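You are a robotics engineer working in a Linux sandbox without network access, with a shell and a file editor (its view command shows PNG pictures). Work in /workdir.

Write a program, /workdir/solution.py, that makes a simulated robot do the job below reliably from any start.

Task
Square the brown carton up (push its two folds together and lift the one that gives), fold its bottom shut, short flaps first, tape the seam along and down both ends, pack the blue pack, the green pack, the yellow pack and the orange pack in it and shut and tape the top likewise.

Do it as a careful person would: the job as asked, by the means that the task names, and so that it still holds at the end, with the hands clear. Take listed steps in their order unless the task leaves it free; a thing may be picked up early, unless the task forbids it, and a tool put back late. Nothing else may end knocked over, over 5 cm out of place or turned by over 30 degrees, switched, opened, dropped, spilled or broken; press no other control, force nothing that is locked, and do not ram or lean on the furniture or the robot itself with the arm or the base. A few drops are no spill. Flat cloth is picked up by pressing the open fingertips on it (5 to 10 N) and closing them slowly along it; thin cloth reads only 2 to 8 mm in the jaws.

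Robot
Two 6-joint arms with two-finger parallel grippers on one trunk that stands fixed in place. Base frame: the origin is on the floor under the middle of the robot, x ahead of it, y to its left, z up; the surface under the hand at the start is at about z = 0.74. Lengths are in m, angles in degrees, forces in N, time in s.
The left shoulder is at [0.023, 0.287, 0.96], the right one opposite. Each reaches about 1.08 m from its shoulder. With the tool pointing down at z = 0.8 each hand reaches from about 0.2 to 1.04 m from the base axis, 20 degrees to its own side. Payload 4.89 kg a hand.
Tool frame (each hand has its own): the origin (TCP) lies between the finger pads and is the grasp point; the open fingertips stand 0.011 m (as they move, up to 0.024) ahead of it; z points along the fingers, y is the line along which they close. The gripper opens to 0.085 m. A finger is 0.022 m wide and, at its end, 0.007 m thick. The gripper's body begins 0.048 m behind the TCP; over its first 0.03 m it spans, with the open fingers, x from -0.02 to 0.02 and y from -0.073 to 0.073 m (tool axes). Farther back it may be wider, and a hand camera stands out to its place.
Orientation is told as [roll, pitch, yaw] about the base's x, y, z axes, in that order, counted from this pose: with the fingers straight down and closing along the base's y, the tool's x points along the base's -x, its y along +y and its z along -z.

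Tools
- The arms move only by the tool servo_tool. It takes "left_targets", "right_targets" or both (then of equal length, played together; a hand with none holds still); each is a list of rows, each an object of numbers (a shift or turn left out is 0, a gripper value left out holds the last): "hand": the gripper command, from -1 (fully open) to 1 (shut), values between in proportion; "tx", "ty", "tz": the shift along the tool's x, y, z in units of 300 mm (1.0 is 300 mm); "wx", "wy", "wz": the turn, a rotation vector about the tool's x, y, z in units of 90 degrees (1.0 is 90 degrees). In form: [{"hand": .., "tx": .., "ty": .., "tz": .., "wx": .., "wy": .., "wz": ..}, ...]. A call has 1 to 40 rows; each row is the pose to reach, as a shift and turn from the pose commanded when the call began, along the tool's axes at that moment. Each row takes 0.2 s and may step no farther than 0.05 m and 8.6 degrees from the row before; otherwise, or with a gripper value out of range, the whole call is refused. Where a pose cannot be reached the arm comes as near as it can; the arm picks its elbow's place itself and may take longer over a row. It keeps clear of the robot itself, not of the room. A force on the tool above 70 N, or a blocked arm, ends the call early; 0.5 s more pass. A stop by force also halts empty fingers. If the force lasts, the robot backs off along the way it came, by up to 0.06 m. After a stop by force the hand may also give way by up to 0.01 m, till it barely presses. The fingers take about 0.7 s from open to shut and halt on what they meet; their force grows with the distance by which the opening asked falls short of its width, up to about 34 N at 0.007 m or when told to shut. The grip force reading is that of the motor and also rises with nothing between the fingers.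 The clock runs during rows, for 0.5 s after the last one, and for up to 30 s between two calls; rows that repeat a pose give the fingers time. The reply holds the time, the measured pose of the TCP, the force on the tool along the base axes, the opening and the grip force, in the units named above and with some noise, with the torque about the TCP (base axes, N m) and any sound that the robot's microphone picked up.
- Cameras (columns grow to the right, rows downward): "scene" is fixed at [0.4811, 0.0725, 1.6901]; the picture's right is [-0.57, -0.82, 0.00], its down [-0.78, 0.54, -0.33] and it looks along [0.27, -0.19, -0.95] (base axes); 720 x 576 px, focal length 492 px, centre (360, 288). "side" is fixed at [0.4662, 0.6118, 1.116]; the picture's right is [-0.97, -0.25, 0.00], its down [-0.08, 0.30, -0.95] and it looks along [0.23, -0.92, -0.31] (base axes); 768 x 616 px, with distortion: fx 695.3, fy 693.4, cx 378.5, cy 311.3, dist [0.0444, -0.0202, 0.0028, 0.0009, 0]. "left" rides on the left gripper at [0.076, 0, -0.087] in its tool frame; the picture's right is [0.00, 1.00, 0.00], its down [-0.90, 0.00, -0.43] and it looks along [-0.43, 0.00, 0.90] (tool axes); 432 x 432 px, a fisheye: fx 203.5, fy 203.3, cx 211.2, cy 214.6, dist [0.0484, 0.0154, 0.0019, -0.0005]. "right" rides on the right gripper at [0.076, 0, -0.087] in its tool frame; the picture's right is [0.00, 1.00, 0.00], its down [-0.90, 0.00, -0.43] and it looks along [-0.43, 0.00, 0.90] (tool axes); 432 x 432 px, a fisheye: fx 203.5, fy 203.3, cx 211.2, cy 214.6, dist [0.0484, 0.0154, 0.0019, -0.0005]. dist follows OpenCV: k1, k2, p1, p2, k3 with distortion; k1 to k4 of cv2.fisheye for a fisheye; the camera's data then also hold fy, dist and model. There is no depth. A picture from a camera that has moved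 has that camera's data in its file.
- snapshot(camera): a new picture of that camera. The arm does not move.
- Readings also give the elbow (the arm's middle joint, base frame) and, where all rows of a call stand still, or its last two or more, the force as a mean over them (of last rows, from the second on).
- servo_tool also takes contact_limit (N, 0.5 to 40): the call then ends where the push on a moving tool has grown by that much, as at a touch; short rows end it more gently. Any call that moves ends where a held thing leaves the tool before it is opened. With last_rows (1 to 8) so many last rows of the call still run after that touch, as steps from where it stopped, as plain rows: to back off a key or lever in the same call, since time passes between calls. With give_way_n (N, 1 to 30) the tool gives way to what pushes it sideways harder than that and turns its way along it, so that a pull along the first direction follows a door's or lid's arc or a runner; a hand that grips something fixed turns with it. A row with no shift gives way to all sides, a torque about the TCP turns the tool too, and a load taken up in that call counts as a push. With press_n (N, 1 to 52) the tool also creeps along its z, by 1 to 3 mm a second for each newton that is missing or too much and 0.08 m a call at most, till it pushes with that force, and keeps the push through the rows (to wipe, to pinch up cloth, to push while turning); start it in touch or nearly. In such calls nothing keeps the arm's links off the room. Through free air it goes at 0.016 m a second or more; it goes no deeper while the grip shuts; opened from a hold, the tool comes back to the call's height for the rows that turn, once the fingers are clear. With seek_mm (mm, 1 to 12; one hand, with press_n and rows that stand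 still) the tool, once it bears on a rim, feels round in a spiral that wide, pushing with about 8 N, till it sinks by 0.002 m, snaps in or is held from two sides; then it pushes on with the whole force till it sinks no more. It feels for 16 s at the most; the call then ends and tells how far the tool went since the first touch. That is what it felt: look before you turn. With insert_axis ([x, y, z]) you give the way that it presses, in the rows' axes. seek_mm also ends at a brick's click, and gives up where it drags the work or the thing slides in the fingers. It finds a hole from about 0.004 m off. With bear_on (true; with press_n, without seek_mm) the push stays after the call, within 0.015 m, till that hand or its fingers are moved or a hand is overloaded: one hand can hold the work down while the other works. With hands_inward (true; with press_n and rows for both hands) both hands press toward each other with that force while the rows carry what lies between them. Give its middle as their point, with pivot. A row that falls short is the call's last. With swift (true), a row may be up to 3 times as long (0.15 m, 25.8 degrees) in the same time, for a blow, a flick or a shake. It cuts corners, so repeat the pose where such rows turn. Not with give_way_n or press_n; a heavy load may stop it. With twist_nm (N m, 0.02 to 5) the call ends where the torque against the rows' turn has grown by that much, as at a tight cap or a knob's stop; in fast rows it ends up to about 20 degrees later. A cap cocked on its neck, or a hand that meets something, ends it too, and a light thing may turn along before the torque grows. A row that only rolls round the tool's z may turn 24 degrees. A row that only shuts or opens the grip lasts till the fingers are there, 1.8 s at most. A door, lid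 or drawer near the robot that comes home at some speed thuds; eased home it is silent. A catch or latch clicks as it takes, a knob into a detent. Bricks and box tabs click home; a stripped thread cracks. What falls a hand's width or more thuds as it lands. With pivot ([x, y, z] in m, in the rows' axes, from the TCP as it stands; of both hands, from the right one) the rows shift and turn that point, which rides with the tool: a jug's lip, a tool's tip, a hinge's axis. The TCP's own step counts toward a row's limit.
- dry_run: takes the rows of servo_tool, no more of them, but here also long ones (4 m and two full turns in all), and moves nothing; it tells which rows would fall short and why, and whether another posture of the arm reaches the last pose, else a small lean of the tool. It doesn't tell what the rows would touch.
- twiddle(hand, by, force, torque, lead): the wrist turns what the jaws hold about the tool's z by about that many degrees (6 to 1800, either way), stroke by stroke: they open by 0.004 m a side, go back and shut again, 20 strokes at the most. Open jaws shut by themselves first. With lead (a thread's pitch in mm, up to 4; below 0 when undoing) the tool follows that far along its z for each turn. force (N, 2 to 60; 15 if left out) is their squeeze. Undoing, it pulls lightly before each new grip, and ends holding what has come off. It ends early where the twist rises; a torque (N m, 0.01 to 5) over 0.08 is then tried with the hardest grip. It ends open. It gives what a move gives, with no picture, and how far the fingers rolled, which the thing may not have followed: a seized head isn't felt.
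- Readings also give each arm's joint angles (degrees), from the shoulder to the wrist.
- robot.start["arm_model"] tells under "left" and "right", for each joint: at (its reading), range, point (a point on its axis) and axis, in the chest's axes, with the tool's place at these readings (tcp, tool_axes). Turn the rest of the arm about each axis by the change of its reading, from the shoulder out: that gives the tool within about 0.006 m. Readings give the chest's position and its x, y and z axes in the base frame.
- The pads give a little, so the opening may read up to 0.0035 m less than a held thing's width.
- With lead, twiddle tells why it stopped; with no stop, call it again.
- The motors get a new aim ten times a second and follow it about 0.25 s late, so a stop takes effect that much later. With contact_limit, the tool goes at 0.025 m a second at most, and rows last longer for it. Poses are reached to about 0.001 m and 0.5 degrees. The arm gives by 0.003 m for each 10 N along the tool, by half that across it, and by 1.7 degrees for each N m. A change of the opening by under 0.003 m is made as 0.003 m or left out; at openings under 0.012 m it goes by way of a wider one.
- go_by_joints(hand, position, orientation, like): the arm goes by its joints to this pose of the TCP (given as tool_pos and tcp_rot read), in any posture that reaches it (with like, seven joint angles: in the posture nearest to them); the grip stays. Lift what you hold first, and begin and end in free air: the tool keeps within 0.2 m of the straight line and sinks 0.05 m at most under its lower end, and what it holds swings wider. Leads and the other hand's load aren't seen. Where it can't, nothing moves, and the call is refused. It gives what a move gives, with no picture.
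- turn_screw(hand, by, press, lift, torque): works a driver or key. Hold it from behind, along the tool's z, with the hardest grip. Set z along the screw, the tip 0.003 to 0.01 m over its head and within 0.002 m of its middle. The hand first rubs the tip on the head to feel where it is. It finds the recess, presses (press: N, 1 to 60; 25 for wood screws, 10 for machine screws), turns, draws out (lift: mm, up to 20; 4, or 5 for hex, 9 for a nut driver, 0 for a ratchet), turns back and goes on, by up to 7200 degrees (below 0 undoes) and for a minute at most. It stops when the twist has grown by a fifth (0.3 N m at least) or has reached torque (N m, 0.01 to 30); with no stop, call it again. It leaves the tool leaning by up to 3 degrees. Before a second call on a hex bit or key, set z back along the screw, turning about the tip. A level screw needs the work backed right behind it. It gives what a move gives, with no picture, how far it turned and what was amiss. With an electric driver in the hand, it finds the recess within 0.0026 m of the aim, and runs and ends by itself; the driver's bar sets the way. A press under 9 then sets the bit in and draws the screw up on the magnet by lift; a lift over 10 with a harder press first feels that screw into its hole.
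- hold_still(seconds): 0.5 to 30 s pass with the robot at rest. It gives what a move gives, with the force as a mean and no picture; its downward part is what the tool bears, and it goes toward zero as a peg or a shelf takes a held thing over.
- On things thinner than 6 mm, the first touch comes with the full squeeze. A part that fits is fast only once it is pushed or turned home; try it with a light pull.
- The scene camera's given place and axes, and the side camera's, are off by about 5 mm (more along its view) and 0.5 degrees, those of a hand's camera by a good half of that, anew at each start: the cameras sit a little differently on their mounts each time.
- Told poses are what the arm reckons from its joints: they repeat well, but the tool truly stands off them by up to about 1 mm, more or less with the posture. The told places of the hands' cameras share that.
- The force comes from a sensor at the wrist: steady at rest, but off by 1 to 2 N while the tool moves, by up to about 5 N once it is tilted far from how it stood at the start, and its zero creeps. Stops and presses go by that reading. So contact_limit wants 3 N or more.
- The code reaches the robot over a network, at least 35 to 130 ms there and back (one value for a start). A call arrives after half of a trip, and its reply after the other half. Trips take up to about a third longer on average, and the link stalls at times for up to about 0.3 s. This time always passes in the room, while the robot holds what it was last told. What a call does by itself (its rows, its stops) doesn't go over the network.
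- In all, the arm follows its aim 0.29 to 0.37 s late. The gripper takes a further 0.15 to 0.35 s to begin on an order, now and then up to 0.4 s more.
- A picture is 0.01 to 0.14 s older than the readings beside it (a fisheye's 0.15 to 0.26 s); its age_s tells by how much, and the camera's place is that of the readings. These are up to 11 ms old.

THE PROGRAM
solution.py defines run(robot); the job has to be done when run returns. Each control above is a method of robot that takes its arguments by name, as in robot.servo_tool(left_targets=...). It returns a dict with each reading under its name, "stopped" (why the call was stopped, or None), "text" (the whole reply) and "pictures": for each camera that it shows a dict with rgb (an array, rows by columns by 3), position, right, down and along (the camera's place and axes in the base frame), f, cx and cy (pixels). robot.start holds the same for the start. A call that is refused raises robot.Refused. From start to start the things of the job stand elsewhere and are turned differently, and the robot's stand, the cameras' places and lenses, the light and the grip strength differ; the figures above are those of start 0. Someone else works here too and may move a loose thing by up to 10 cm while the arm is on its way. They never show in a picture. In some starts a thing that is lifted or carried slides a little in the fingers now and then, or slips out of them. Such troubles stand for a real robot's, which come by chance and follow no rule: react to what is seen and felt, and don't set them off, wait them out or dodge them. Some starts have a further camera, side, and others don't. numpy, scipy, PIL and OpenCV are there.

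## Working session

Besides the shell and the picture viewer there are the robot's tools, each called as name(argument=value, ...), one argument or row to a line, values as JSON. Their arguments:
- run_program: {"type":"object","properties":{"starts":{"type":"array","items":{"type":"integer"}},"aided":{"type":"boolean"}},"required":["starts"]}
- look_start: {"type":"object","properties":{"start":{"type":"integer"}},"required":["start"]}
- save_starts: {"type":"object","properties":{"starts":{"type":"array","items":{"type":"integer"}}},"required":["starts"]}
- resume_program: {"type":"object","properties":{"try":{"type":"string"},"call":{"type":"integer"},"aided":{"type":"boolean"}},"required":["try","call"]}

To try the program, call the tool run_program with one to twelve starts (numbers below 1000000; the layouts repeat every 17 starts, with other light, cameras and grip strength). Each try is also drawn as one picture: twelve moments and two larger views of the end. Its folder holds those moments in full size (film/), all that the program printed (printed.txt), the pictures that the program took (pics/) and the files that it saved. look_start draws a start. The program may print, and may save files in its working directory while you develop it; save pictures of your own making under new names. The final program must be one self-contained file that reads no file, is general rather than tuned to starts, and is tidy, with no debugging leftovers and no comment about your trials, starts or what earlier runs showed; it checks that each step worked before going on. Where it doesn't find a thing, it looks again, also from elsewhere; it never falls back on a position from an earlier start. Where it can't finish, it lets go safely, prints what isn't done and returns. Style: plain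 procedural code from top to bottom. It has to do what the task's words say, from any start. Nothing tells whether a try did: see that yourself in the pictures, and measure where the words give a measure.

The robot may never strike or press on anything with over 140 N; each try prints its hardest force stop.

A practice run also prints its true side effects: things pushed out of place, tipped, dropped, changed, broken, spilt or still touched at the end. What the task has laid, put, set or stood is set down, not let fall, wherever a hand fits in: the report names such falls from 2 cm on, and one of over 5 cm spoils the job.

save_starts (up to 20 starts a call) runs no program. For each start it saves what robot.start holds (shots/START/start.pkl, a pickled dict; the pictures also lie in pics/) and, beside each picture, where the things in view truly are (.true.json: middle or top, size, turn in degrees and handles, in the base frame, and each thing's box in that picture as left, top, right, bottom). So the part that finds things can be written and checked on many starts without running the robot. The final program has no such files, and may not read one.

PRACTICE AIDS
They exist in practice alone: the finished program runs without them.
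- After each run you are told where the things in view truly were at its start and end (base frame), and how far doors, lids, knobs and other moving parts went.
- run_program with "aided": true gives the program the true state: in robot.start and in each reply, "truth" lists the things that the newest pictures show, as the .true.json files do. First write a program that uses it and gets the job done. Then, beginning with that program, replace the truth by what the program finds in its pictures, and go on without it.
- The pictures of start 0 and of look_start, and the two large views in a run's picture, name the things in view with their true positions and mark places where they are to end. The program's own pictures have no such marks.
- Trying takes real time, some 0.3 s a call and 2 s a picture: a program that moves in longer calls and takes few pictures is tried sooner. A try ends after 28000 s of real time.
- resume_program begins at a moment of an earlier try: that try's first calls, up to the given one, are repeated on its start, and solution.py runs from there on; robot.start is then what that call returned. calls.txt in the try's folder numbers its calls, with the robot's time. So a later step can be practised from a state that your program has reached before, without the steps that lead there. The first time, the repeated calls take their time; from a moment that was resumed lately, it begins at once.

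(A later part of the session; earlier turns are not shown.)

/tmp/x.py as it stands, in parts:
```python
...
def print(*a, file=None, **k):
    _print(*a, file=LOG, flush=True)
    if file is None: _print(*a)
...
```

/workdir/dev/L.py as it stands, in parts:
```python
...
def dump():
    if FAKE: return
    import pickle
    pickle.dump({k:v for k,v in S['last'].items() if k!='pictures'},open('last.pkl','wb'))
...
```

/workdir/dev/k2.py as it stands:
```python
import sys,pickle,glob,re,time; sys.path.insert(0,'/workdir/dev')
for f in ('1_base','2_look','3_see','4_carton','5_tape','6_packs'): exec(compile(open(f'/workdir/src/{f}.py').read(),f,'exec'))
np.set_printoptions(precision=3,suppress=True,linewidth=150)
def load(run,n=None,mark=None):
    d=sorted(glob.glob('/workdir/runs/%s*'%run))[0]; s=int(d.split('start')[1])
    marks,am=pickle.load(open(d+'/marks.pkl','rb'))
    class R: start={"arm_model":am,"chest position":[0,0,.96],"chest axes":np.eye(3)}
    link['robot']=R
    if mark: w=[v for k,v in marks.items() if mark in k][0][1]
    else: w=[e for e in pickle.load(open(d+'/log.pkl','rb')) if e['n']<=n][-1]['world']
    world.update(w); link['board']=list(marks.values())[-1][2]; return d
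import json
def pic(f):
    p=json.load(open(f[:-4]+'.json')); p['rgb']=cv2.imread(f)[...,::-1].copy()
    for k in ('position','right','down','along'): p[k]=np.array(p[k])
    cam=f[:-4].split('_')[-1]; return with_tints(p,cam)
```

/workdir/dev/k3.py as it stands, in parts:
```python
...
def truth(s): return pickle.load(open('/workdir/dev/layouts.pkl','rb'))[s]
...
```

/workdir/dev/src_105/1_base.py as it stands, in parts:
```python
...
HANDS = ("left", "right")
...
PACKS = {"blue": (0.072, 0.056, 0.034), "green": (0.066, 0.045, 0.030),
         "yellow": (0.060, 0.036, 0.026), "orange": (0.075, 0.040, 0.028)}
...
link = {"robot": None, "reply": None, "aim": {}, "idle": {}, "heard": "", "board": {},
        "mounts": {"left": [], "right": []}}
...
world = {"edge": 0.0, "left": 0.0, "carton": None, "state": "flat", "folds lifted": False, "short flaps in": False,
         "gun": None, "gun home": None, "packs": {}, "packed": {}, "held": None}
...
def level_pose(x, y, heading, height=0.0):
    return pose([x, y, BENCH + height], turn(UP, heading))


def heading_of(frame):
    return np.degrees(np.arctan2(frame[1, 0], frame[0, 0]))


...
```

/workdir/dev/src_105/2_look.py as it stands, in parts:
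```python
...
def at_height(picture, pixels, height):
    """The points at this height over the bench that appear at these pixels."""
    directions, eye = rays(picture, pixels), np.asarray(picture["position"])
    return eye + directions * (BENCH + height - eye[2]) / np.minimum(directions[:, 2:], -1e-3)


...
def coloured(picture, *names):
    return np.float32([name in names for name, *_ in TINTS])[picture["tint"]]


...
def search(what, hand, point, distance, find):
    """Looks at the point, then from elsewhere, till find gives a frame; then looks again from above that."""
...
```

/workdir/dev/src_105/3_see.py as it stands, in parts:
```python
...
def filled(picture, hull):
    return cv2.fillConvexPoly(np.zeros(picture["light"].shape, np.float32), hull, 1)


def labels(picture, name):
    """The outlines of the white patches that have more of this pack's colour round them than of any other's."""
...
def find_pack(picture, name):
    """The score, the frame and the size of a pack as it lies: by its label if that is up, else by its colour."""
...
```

```bash
cd /workdir && cat > dev/y1.py <<'EOF'
from k2 import *
d='/workdir/runs/106_start205/pics/'
link['board']={}
pic(d+'008_right.png'); pic(d+'020_left.png'); print(link['board'])
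world.update(edge=.638,state='upright',gun=level_pose(.8,-.55,0),carton=level_pose(.767,-.187,-47,.0515))
PAL=np.array([(90,90,90),(190,160,120),(160,90,20),(255,0,0),(120,220,255),(0,0,255),(0,170,0),(255,140,0),(255,140,0),(255,255,0),(255,255,0)],np.uint8)
ims=[]
for f in ('346_right','355_right','390_right','400_right','551_right','561_right'):
    p=pic(d+f+'.png'); s,F,sz=find_pack(p,'yellow'); L=list(labels(p,'yellow'))
    print(f,round(s,2),None if F is None else (F[:3,3],heading_of(F)),sz,len(L),[cv2.contourArea(h) for h in L])
    a=p['rgb'].copy(); b=PAL[p['tint']]
    for h in L: cv2.polylines(a,[h],True,(255,0,255),1)
    ims.append(np.vstack([cv2.resize(x[130:230,165:255],None,fx=3,fy=3,interpolation=0) for x in (a,b)]))
cv2.imwrite('/tmp/c.png',np.hstack(ims)[...,::-1])
EOF
cd dev && python3 y1.py
```

```text
{'right': array([0.225, 0.376], dtype=float32), 'left': array([0.229, 0.355], dtype=float32)}
346_right 0.67 (array([0.715, 0.027, 0.753]), np.float64(-17.912244)) (0.06, 0.036, 0.026) 1 [917.0]
355_right 0.71 (array([0.715, 0.028, 0.753]), np.float64(-17.272521)) (0.06, 0.036, 0.026) 1 [986.5]
390_right 0.7 (array([0.717, 0.026, 0.753]), np.float64(-17.272521)) (0.06, 0.036, 0.026) 1 [965.5]
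400_right 0.63 (array([0.717, 0.026, 0.753]), np.float64(-15.993075000000001)) (0.06, 0.036, 0.026) 1 [852.0]
551_right 0.68 (array([0.716, 0.026, 0.753]), np.float64(-15.993075000000001)) (0.06, 0.036, 0.026) 1 [934.5]
561_right 0.77 (array([0.718, 0.026, 0.753]), np.float64(-17.272521)) (0.06, 0.036, 0.026) 1 [1040.5]
```

View /tmp/c.png

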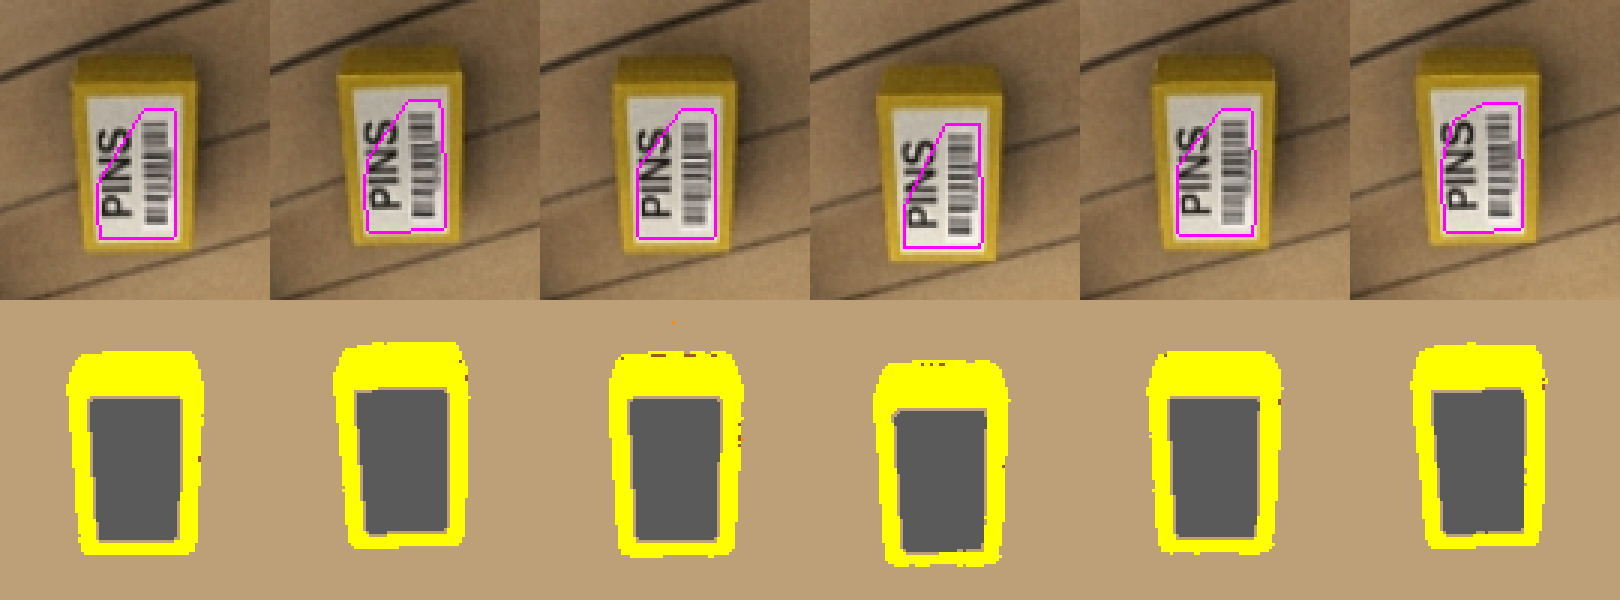

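```bash
cd /workdir && cat dev/aid3.py | head -70; python3 - <<'EOF'
import glob,pickle
n=0
for f in sorted(glob.glob('/workdir/runs/*/log.pkl')):
    try: L=pickle.load(open(f,'rb'))
    except Exception as e: print(f,e); continue
    k=[e for e in L if e['world'].get('state')=='upright']
    if k: print(f.split('/')[-2],len(L),len(k),end=' | '); n+=len(k)
print(n); print({a:(type(b)) for a,b in k[0].items()} if k else L[0].keys())
EOF
```

```text
# ---------------------------------------------------------------- DEV: real vision, logged against the truth
def snapshot(camera, raw=snapshot):
    p = raw(camera); had = len(link["mounts"].get(camera, [])); p = on_mount(p, camera) if camera in HANDS else p
    if had < len(link["mounts"].get(camera, [])): note("mount", camera, link["mounts"][camera][-1] * 1000)
    return with_tints(p, camera)
def mm(F, G, mod=360): return "%.1f %.1f h%.1f" % (*((F - G)[:2, 3] * 1000), (heading_of(F) - heading_of(G) + mod / 2) % mod - mod / 2)
def note(*a): print("   >>", DEV["n"], *a, file=LOG)
def find_carton(picture, state, guess, reach, swing, raw=find_carton):
    s, F = raw(picture, state, guess, reach, swing); e = ""
    try: e = mm(F, true_carton(DEV["truth"], state))
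    except Exception: pass
    note("carton", state, "%.2f" % s, F[:2, 3], "%.1f" % heading_of(F), "| moved", mm(F, guess), "| err", e, "slots %.2f" % slots_shown(picture, F) if state == "flat" else "", flap_text(DEV["truth"]))
    return s, F
def find_gun(picture, raw=find_gun):
    F = raw(picture); note("gun", None if F is None else (F[:2, 3], round(heading_of(F))), mm(F, true_thing(DEV["truth"], "red tape gun", 0)) if F is not None and "red tape gun" in DEV["truth"] else "")
    return F
def find_pack(picture, name, raw=find_pack):
    s, F, size = raw(picture, name); t = DEV["truth"].get(name + " pack")
    note(name, "%.2f" % s, "" if F is None else F[:3, 3], "" if size in (None, PACKS[name]) else size, t and F is not None and mm(F, true_thing(DEV["truth"], name + " pack", 0), 180), t and (t["centre"], t["tilt"]))
    return s, F, size
def see_handle(raw=see_handle):
    q = raw(); t = DEV["truth"].get("red tape gun")
    r = None
    try:
        G = tool_pose("right") @ np.linalg.inv(gun_hold()); c = np.array(t["centre"]); h = np.array(t["handles"][0]); a = unit(G[:3, :3] @ DEV.get("hd", np.array([-.0935, -.016, 0]))); b = unit(h - c)
        G = pose(c, Rotation.from_rotvec(np.cross(a, b)).as_matrix() @ G[:3, :3]); B = np.linalg.inv(world["carton"]); r = "roller %s" % (place(B, place(G, ROLLER)) * 1000).round(0)
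    except Exception: pass
    note("handle", q.round(1), t and ((place(gun_hold(), place(np.linalg.inv(tool_pose("right")), t["centre"])) * 1000).round(1), t["tilt"]), r)
    return q
def tape_shown(picture, box, a, b, raw=tape_shown):
    v = raw(picture, box, a, b); note("tape", v); return v
_attempt = attempt
def attempt(title, *a):
    DEV.setdefault("marks", {})[title] = (DEV["n"], pickle.loads(pickle.dumps(world)), dict(link["board"]), pickle.loads(pickle.dumps(link["mounts"]))); pickle.dump((DEV["marks"], link["robot"].start.get("arm_model")), open("marks.pkl", "wb")); print("== %d %s" % (DEV["n"], title), file=LOG)
    return _attempt(title, *a)
025_start0 43 9 | 027_start0 83 45 | 027_start3 78 41 | 028_start2 73 17 | 028_start7 80 28 | 028_start9 118 20 | 042_start1 94 25 | 042_start12 81 15 | 042_start4 89 22 | 042_start5 81 15 | 042_start8 82 15 | 043_start10 84 16 | 043_start11 81 15 | 043_start13 84 18 | 043_start14 82 15 | 043_start16 62 20 | 046_start17 88 17 | 046_start19 82 15 | 046_start20 82 15 | 046_start23 81 15 | 046_start24 99 30 | 046_start33 90 20 | 047_start18 86 18 | 047_start21 91 22 | 047_start26 85 18 | 047_start27 103 34 | 047_start29 82 15 | 047_start32 83 17 | 050_start108 83 16 | 050_start112 113 20 | 050_start115 95 25 | 052_start112 7 7 | 053_start112 3 3 | 055_start112 4 4 | 056_start112 35 35 | 057_start112 6 6 | 058_start109 95 24 | 058_start112 91 16 | 058_start115 92 18 | 058_start24 98 25 | 079_start12 157 15 | 079_start13 377 17 | 079_start16 124 17 | 079_start8 95 15 | 083_start146 128 19 | 083_start147 84 15 | 089_start174 94 22 | 891
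dict_keys(['n', 'cam', 'where', 'truth', 'world', 'tool', 'gap'])
```

```bash
cd /workdir && cat > dev/y2.py <<'EOF'
"""offline: label outlines at several brightness cut-offs, against truth. usage y2.py half"""
from k2 import *
CUT=[0.25]
def labels(picture, name):
    grey = cv2.morphologyEx(coloured(picture, "grey").astype(np.uint8), cv2.MORPH_OPEN, np.ones((3, 3), np.uint8))
    count, parts, stats, _ = cv2.connectedComponentsWithStats(grey, connectivity=4)
    colours = {other: coloured(picture, other) for other in PACKS}
    for part in [part for part in range(1, count) if stats[part, cv2.CC_STAT_AREA] > 60]:
      white = picture["white"] * (parts == part)
      for cut in CUT:
        hull = cv2.convexHull(np.argwhere(white > white.max() - cut)[:, ::-1])
        inside = filled(picture, hull)
        ring = cv2.dilate(inside, np.ones((9, 9), np.uint8)) > inside
        counts = {other: colour[ring].sum() for other, colour in colours.items()}
        if counts[name] == max(counts.values()) > 0.06 * ring.sum() and grey[inside > 0].mean() > 0.85:
            yield hull
half=int(sys.argv[1]); out=[]
runs=[d for d in sorted(glob.glob('/workdir/runs/*/log.pkl')) if d.split('/')[-2][:3] in ('042','043','046','047','050','058','083','089')]
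for f in runs[half::2]:
    d=f[:-8]; L=pickle.load(open(f,'rb'))
    try: marks,_=pickle.load(open(d+'/marks.pkl','rb'))
    except Exception: continue
    P=sorted((g for g in glob.glob(d+'/pics/*.png') if not g.split('/')[-1].startswith('000')),key=lambda g:int(g.split('/')[-1].split('_')[0]))
    if len(P)!=len(L): print('skip',d,len(P),len(L)); continue
    link['board']=dict(list(marks.values())[-1][2])
    for g,e in zip(P,L):
        if e['cam'] not in HANDS or not re.search('pack',str(e['where'])) or e['world'].get('gun') is None: continue
        world.update(e['world']); p=pic(g)
        for name in [n for n in PACKS if n not in world['packed']]:
            t=e['truth'].get(name+' pack'); row=dict(g=g,name=name,where=str(e['where']),t=t,eye=p['position'])
            for c in (0.25,0.4,0.55):
                CUT[:]=[c]; row[c]=find_pack(p,name)
            out.append(row)
    print(d,len(out),flush=True)
pickle.dump(out,open('/tmp/y2_%d.pkl'%half,'wb'))
EOF
cd dev && python3 -c "
import pickle
L=pickle.load(open('/workdir/runs/047_start18/log.pkl','rb'))
for e in L[40:58]: print(e['n'],e['cam'],e['where'],list(e['truth'])[:3])
"; export OMP_NUM_THREADS=1; (timeout 560 python3 y2.py 0 > /tmp/y0.txt 2>&1 &  timeout 560 python3 y2.py 1 > /tmp/y1.txt 2>&1; wait); tail -n 20 /tmp/y0.txt /tmp/y1.txt
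```

```text
203 right snapshot:1579 look_at:449 search:457 ['brown carton', 'blue pack', 'brown carton inside']
205 right snapshot:1579 look_at:449 search:457 ['brown carton', 'blue pack', 'brown carton inside']
214 right snapshot:1579 look_at:449 search:457 ['brown carton', 'blue pack', 'brown carton inside']
215 right snapshot:1579 look_at:449 search:457 ['brown carton', 'blue pack', 'brown carton inside']
224 right snapshot:1579 look_at:449 search:457 ['brown carton', 'blue pack', 'brown carton inside']
227 left snapshot:1579 look_at:449 search:457 ['brown carton', 'blue pack', 'brown carton inside']
232 right snapshot:1579 take_pack:1401 pack_one:1448 ['brown carton', 'blue pack', 'brown carton inside']
246 right snapshot:1579 look_at:449 search:457 ['brown carton', 'blue pack', 'brown carton inside']
249 left snapshot:1579 look_at:449 search:457 ['brown carton', 'blue pack', 'brown carton inside']
254 right snapshot:1579 take_pack:1401 pack_one:1448 ['brown carton', 'blue pack', 'brown carton inside']
268 right snapshot:1579 look_at:449 search:457 ['brown carton', 'blue pack', 'brown carton inside']
271 left snapshot:1579 look_at:449 search:457 ['brown carton', 'blue pack', 'brown carton inside']
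276 left snapshot:1579 take_pack:1401 pack_one:1448 ['brown carton', 'blue pack', 'brown carton inside']
290 left snapshot:1579 look_at:449 search:457 ['brown carton', 'blue pack', 'brown carton inside']
295 right snapshot:1579 take_pack:1401 pack_one:1448 ['brown carton', 'blue pack', 'brown carton inside']
309 right snapshot:1579 look_at:449 search:457 ['brown carton', 'blue pack', 'brown carton inside']
312 left snapshot:1579 look_at:449 search:457 ['brown carton', 'blue pack', 'brown carton inside']
317 right snapshot:1579 take_pack:1401 pack_one:1448 ['brown carton', 'blue pack', 'brown carton inside']
==> /tmp/y0.txt <==
/workdir/runs/042_start1 16
/workdir/runs/042_start12 26
/workdir/runs/042_start5 36
/workdir/runs/043_start10 46
/workdir/runs/043_start13 60
/workdir/runs/043_start15 60
/workdir/runs/046_start17 73
/workdir/runs/046_start20 83
/workdir/runs/046_start24 99
/workdir/runs/047_start18 111
/workdir/runs/047_start26 122
/workdir/runs/047_start29 132
/workdir/runs/050_start108 142
/workdir/runs/050_start115 155
/workdir/runs/058_start112 165
/workdir/runs/058_start24 181
/workdir/runs/083_start147 191

==> /tmp/y1.txt <==
/workdir/runs/042_start11 0
/workdir/runs/042_start4 16
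/workdir/runs/042_start8 26
/workdir/runs/043_start11 36
/workdir/runs/043_start14 46
/workdir/runs/043_start16 66
/workdir/runs/046_start19 76
/workdir/runs/046_start23 86
/workdir/runs/046_start33 102
/workdir/runs/047_start21 118
/workdir/runs/047_start27 133
/workdir/runs/047_start32 144
/workdir/runs/050_start112 159
/workdir/runs/058_start109 175
/workdir/runs/058_start115 185
/workdir/runs/083_start146 196
/workdir/runs/089_start174 212
```

```bash
cd /workdir/dev && sed -i "s/not re.search('pack',str(e\['where'\]))/not (re.search('pack',str(e['where'])) or (e['world']['state']=='upright' and 'search' in str(e['where'])) or (e['world']['state']=='flat' and e['cam']=='left'))/" y2.py && export OMP_NUM_THREADS=1; time (timeout 570 python3 y2.py 0 > /tmp/y0.txt 2>&1 &  timeout 570 python3 y2.py 1 > /tmp/y1.txt 2>&1; wait); tail -n 1 /tmp/y0.txt /tmp/y1.txt
cat > y3.py <<'EOF'
from k2 import *
R=sum((pickle.load(open('/tmp/y2_%d.pkl'%h,'rb')) for h in (0,1)),[])
for cuts in ((.25,),(.4,),(.55,),(.25,.4),(.25,.55),(.25,.4,.55)):
  for kind in ('take_pack','search'):
    S=[];E=[];A=[];false=[];low=[]
    for r in R:
        if kind not in r['where']: continue
        s,F,sz=max((r[c] for c in cuts),key=lambda f:f[0]); t=r['t']
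        if F is None: continue
        e=np.linalg.norm((F[:3,3]-t['centre'])[:2]) if t else 9
        if e<.025:
            near=np.linalg.norm((t['centre']-r['eye'])[:2])<.17
            if near: S.append(s)
            if near and s<.78: low.append('%s/%s%.2f'%(r['g'].split('/')[-3][4:]+':'+r['g'].split('/')[-1][:3],r['name'][0],s))
            if s>.7 and t['tilt']<20: E.append(e*1000); A.append(abs((heading_of(F)-t['yaw']+90)%180-90))
        elif s>.6: false.append('%s/%s%.2f'%(r['g'].split('/')[-3][4:]+':'+r['g'].split('/')[-1][:3],r['name'][0],s))
    print(cuts,kind,len(S),'score pct',np.percentile(S,[0,2,10,50]),'err',np.percentile(E,[50,95,100]),'ang',np.percentile(A,[50,95,100]),'n low',len(low),'false',false)
EOF
python3 y3.py
```

```text
==> /tmp/y0.txt <==
/workdir/runs/083_start147 846

==> /tmp/y1.txt <==
/workdir/runs/089_start174 882
(0.25,) take_pack 272 score pct [0.388 0.748 0.899 0.936] err [ 3.472  8.2   13.255] ang [0.395 1.414 2.728] n low 8 false []
(0.25,) search 666 score pct [0.538 0.633 0.844 0.91 ] err [ 4.029  8.38  12.773] ang [0.524 2.378 6.631] n low 22 false ['start24:300/o0.64']
(0.4,) take_pack 272 score pct [0.388 0.748 0.899 0.936] err [ 3.472  8.2   13.255] ang [0.395 1.414 2.728] n low 8 false []
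(0.4,) search 666 score pct [0.538 0.633 0.844 0.91 ] err [ 4.029  8.38  12.773] ang [0.524 2.378 6.631] n low 22 false ['start24:300/o0.64']
(0.55,) take_pack 272 score pct [0.388 0.748 0.899 0.936] err [ 3.472  8.2   13.255] ang [0.395 1.414 2.728] n low 8 false []
(0.55,) search 666 score pct [0.538 0.633 0.844 0.91 ] err [ 4.029  8.38  12.773] ang [0.524 2.378 6.631] n low 22 false ['start24:300/o0.64']
(0.25, 0.4) take_pack 272 score pct [0.388 0.748 0.899 0.936] err [ 3.472  8.2   13.255] ang [0.395 1.414 2.728] n low 8 false []
(0.25, 0.4) search 666 score pct [0.538 0.633 0.844 0.91 ] err [ 4.029  8.38  12.773] ang [0.524 2.378 6.631] n low 22 false ['start24:300/o0.64']
(0.25, 0.55) take_pack 272 score pct [0.388 0.748 0.899 0.936] err [ 3.472  8.2   13.255] ang [0.395 1.414 2.728] n low 8 false []
(0.25, 0.55) search 666 score pct [0.538 0.633 0.844 0.91 ] err [ 4.029  8.38  12.773] ang [0.524 2.378 6.631] n low 22 false ['start24:300/o0.64']
(0.25, 0.4, 0.55) take_pack 272 score pct [0.388 0.748 0.899 0.936] err [ 3.472  8.2   13.255] ang [0.395 1.414 2.728] n low 8 false []
(0.25, 0.4, 0.55) search 666 score pct [0.538 0.633 0.844 0.91 ] err [ 4.029  8.38  12.773] ang [0.524 2.378 6.631] n low 22 false ['start24:300/o0.64']
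real	7m25.722s
user	14m17.944s
sys	0m9.381s
```

```bash
cd /workdir/dev && sed -i "s/^half=int(sys.argv\[1\])/import k2; k2.labels=labels\nhalf=int(sys.argv[1])/" y2.py && export OMP_NUM_THREADS=1; time (timeout 560 python3 y2.py 0 > /tmp/y0.txt 2>&1 &  timeout 560 python3 y2.py 1 > /tmp/y1.txt 2>&1; wait); tail -n 1 /tmp/y0.txt /tmp/y1.txt; python3 y3.py
```

```text
==> /tmp/y0.txt <==
/workdir/runs/083_start147 846

==> /tmp/y1.txt <==
/workdir/runs/089_start174 882
(0.25,) take_pack 272 score pct [0.388 0.748 0.899 0.936] err [ 3.472  8.2   13.255] ang [0.395 1.414 2.728] n low 8 false []
(0.25,) search 666 score pct [0.538 0.633 0.844 0.91 ] err [ 4.029  8.38  12.773] ang [0.524 2.378 6.631] n low 22 false ['start24:300/o0.64']
(0.4,) take_pack 272 score pct [0.388 0.754 0.887 0.938] err [ 3.544  8.2   13.214] ang [0.46  1.715 2.842] n low 7 false []
(0.4,) search 664 score pct [0.538 0.692 0.82  0.904] err [ 4.018  8.324 12.773] ang [0.523 2.365 5.885] n low 34 false ['start24:300/o0.64']
(0.55,) take_pack 272 score pct [0.388 0.754 0.883 0.937] err [ 3.469  8.2   13.294] ang [0.46  1.715 2.728] n low 7 false []
(0.55,) search 663 score pct [0.538 0.695 0.788 0.887] err [ 4.039  8.568 13.721] ang [0.58  2.374 5.885] n low 59 false ['start24:300/o0.64']
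(0.25, 0.4) take_pack 272 score pct [0.388 0.764 0.904 0.941] err [ 3.514  8.2   13.255] ang [0.458 1.715 2.842] n low 7 false []
(0.25, 0.4) search 666 score pct [0.538 0.642 0.851 0.913] err [ 4.064  8.343 12.773] ang [0.538 2.286 5.885] n low 20 false ['start24:300/o0.64']
(0.25, 0.55) take_pack 272 score pct [0.388 0.764 0.904 0.941] err [ 3.442  8.2   13.255] ang [0.434 1.715 2.728] n low 7 false []
(0.25, 0.55) search 666 score pct [0.538 0.638 0.851 0.912] err [ 4.056  8.341 12.773] ang [0.538 2.334 5.885] n low 20 false ['start24:300/o0.64']
(0.25, 0.4, 0.55) take_pack 272 score pct [0.388 0.764 0.904 0.942] err [ 3.528  8.2   13.255] ang [0.458 1.715 2.728] n low 7 false []
(0.25, 0.4, 0.55) search 666 score pct [0.538 0.642 0.851 0.913] err [ 4.07   8.337 12.773] ang [0.538 2.334 5.885] n low 20 false ['start24:300/o0.64']
real	6m45.104s
user	13m8.293s
sys	0m7.854s
```

```bash
cd /workdir && python3 - <<'EOF'
import re
p='src/3_see.py'; s=open(p).read()
old=s[s.index('def labels('):s.index('def find_pack(')]
new='''def labels(picture, name):
    """The outlines of the white patches that have more of this pack's colour round them than of any other's.

    Each patch is outlined twice: without and with the parts of it that lie in shade.
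    """
    grey = cv2.morphologyEx(coloured(picture, "grey").astype(np.uint8), cv2.MORPH_OPEN, np.ones((3, 3), np.uint8))
    count, parts, stats, _ = cv2.connectedComponentsWithStats(grey, connectivity=4)
    colours = {other: coloured(picture, other) for other in PACKS}
    large = [part for part in range(1, count) if stats[part, cv2.CC_STAT_AREA] > 60]
    for part, shade in [(part, shade) for part in large for shade in (0.25, 0.55)]:
        white = picture["white"] * (parts == part)
        hull = cv2.convexHull(np.argwhere(white > white.max() - shade)[:, ::-1])
        inside = filled(picture, hull)
        ring = cv2.dilate(inside, np.ones((9, 9), np.uint8)) > inside
        counts = {other: colour[ring].sum() for other, colour in colours.items()}
        if counts[name] == max(counts.values()) > 0.06 * ring.sum() and grey[inside > 0].mean() > 0.85:
            yield hull


'''
open(p,'w').write(s.replace(old,new))
EOF
cd dev; python3 y1.py
cat > y4.py <<'EOF'
"""close looks of all final runs: best score of the pack in the middle of the picture"""
from k2 import *
half=int(sys.argv[1]); out=[]
runs=[d for d in sorted(glob.glob('/workdir/runs/*')) if d.split('/')[-1][:3] in ('048','049','059','071','082','087','088','096','105','106')]
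for d in runs[half::2]:
    P=sorted((g for g in glob.glob(d+'/pics/*.png') if not g.split('/')[-1].startswith('000')),key=lambda g:int(g.split('/')[-1].split('_')[0]))
    if len(P)<60 or int(P[0].split('/')[-1].split('_')[0])>15: continue
    link['board']={}; pic([g for g in P if 'right' in g][0]); pic([g for g in P if 'left' in g][0])
    world.update(edge=.55,state='flat',gun=level_pose(.8,-.9,0))
    for g in P:
        j=json.load(open(g[:-4]+'.json'))
        if not .88<j['position'][2]<.975 or int(g.split('/')[-1].split('_')[0])<200: continue
        p=pic(g); mid=at_height(p,[[210,182]],.03)[0]; world['edge']=mid[0]-.2
        R=[(find_pack(p,n),n) for n in PACKS]
        R=[(r[0],n,r[2]==PACKS[n]) for r,n in R if r[1] is not None and np.linalg.norm((r[1][:3,3]-mid)[:2])<.06]
        out.append((g,max(R,default=(0,None,None)),j['position']))
pickle.dump(out,open('/tmp/y4_%d.pkl'%half,'wb'))
EOF
export OMP_NUM_THREADS=1; time (timeout 540 python3 y4.py 0 &  timeout 540 python3 y4.py 1; wait)
python3 - <<'EOF'
import pickle,numpy as np
R=sum((pickle.load(open('/tmp/y4_%d.pkl'%h,'rb')) for h in (0,1)),[])
S=[r for r in R if r[1][1]]; print(len(R),len(S),np.percentile([r[1][0] for r in S],[0,1,2,5,50]))
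for r in S:
    if r[1][0]<.8: print(r[0][14:],'%.2f'%r[1][0],*r[1][1:],np.round(r[2],2))
print('none',len([r for r in R if not r[1][1]]))
EOF
```

```text
{'right': array([0.225, 0.376], dtype=float32), 'left': array([0.229, 0.355], dtype=float32)}
346_right 0.93 (array([0.713, 0.028, 0.753]), np.float64(-19.191689999999998)) (0.06, 0.036, 0.026) 2 [917.0, 1281.0]
355_right 0.93 (array([0.712, 0.028, 0.753]), np.float64(-18.551967)) (0.06, 0.036, 0.026) 2 [986.5, 1296.5]
390_right 0.94 (array([0.715, 0.027, 0.753]), np.float64(-18.551967)) (0.06, 0.036, 0.026) 2 [965.5, 1283.5]
400_right 0.94 (array([0.715, 0.027, 0.753]), np.float64(-17.912244)) (0.06, 0.036, 0.026) 2 [852.0, 1290.0]
551_right 0.94 (array([0.714, 0.027, 0.753]), np.float64(-18.551967)) (0.06, 0.036, 0.026) 2 [934.5, 1248.5]
561_right 0.94 (array([0.715, 0.027, 0.753]), np.float64(-17.912244)) (0.06, 0.036, 0.026) 2 [1040.5, 1295.0]
460 459 [0.78234381 0.88920596 0.89792871 0.9140365  0.94120009]
049_start115/pics/270_left.png 0.78 blue True [0.56 0.22 0.93]
none 1
real	3m3.365s
user	5m31.112s
sys	0m5.131s
```

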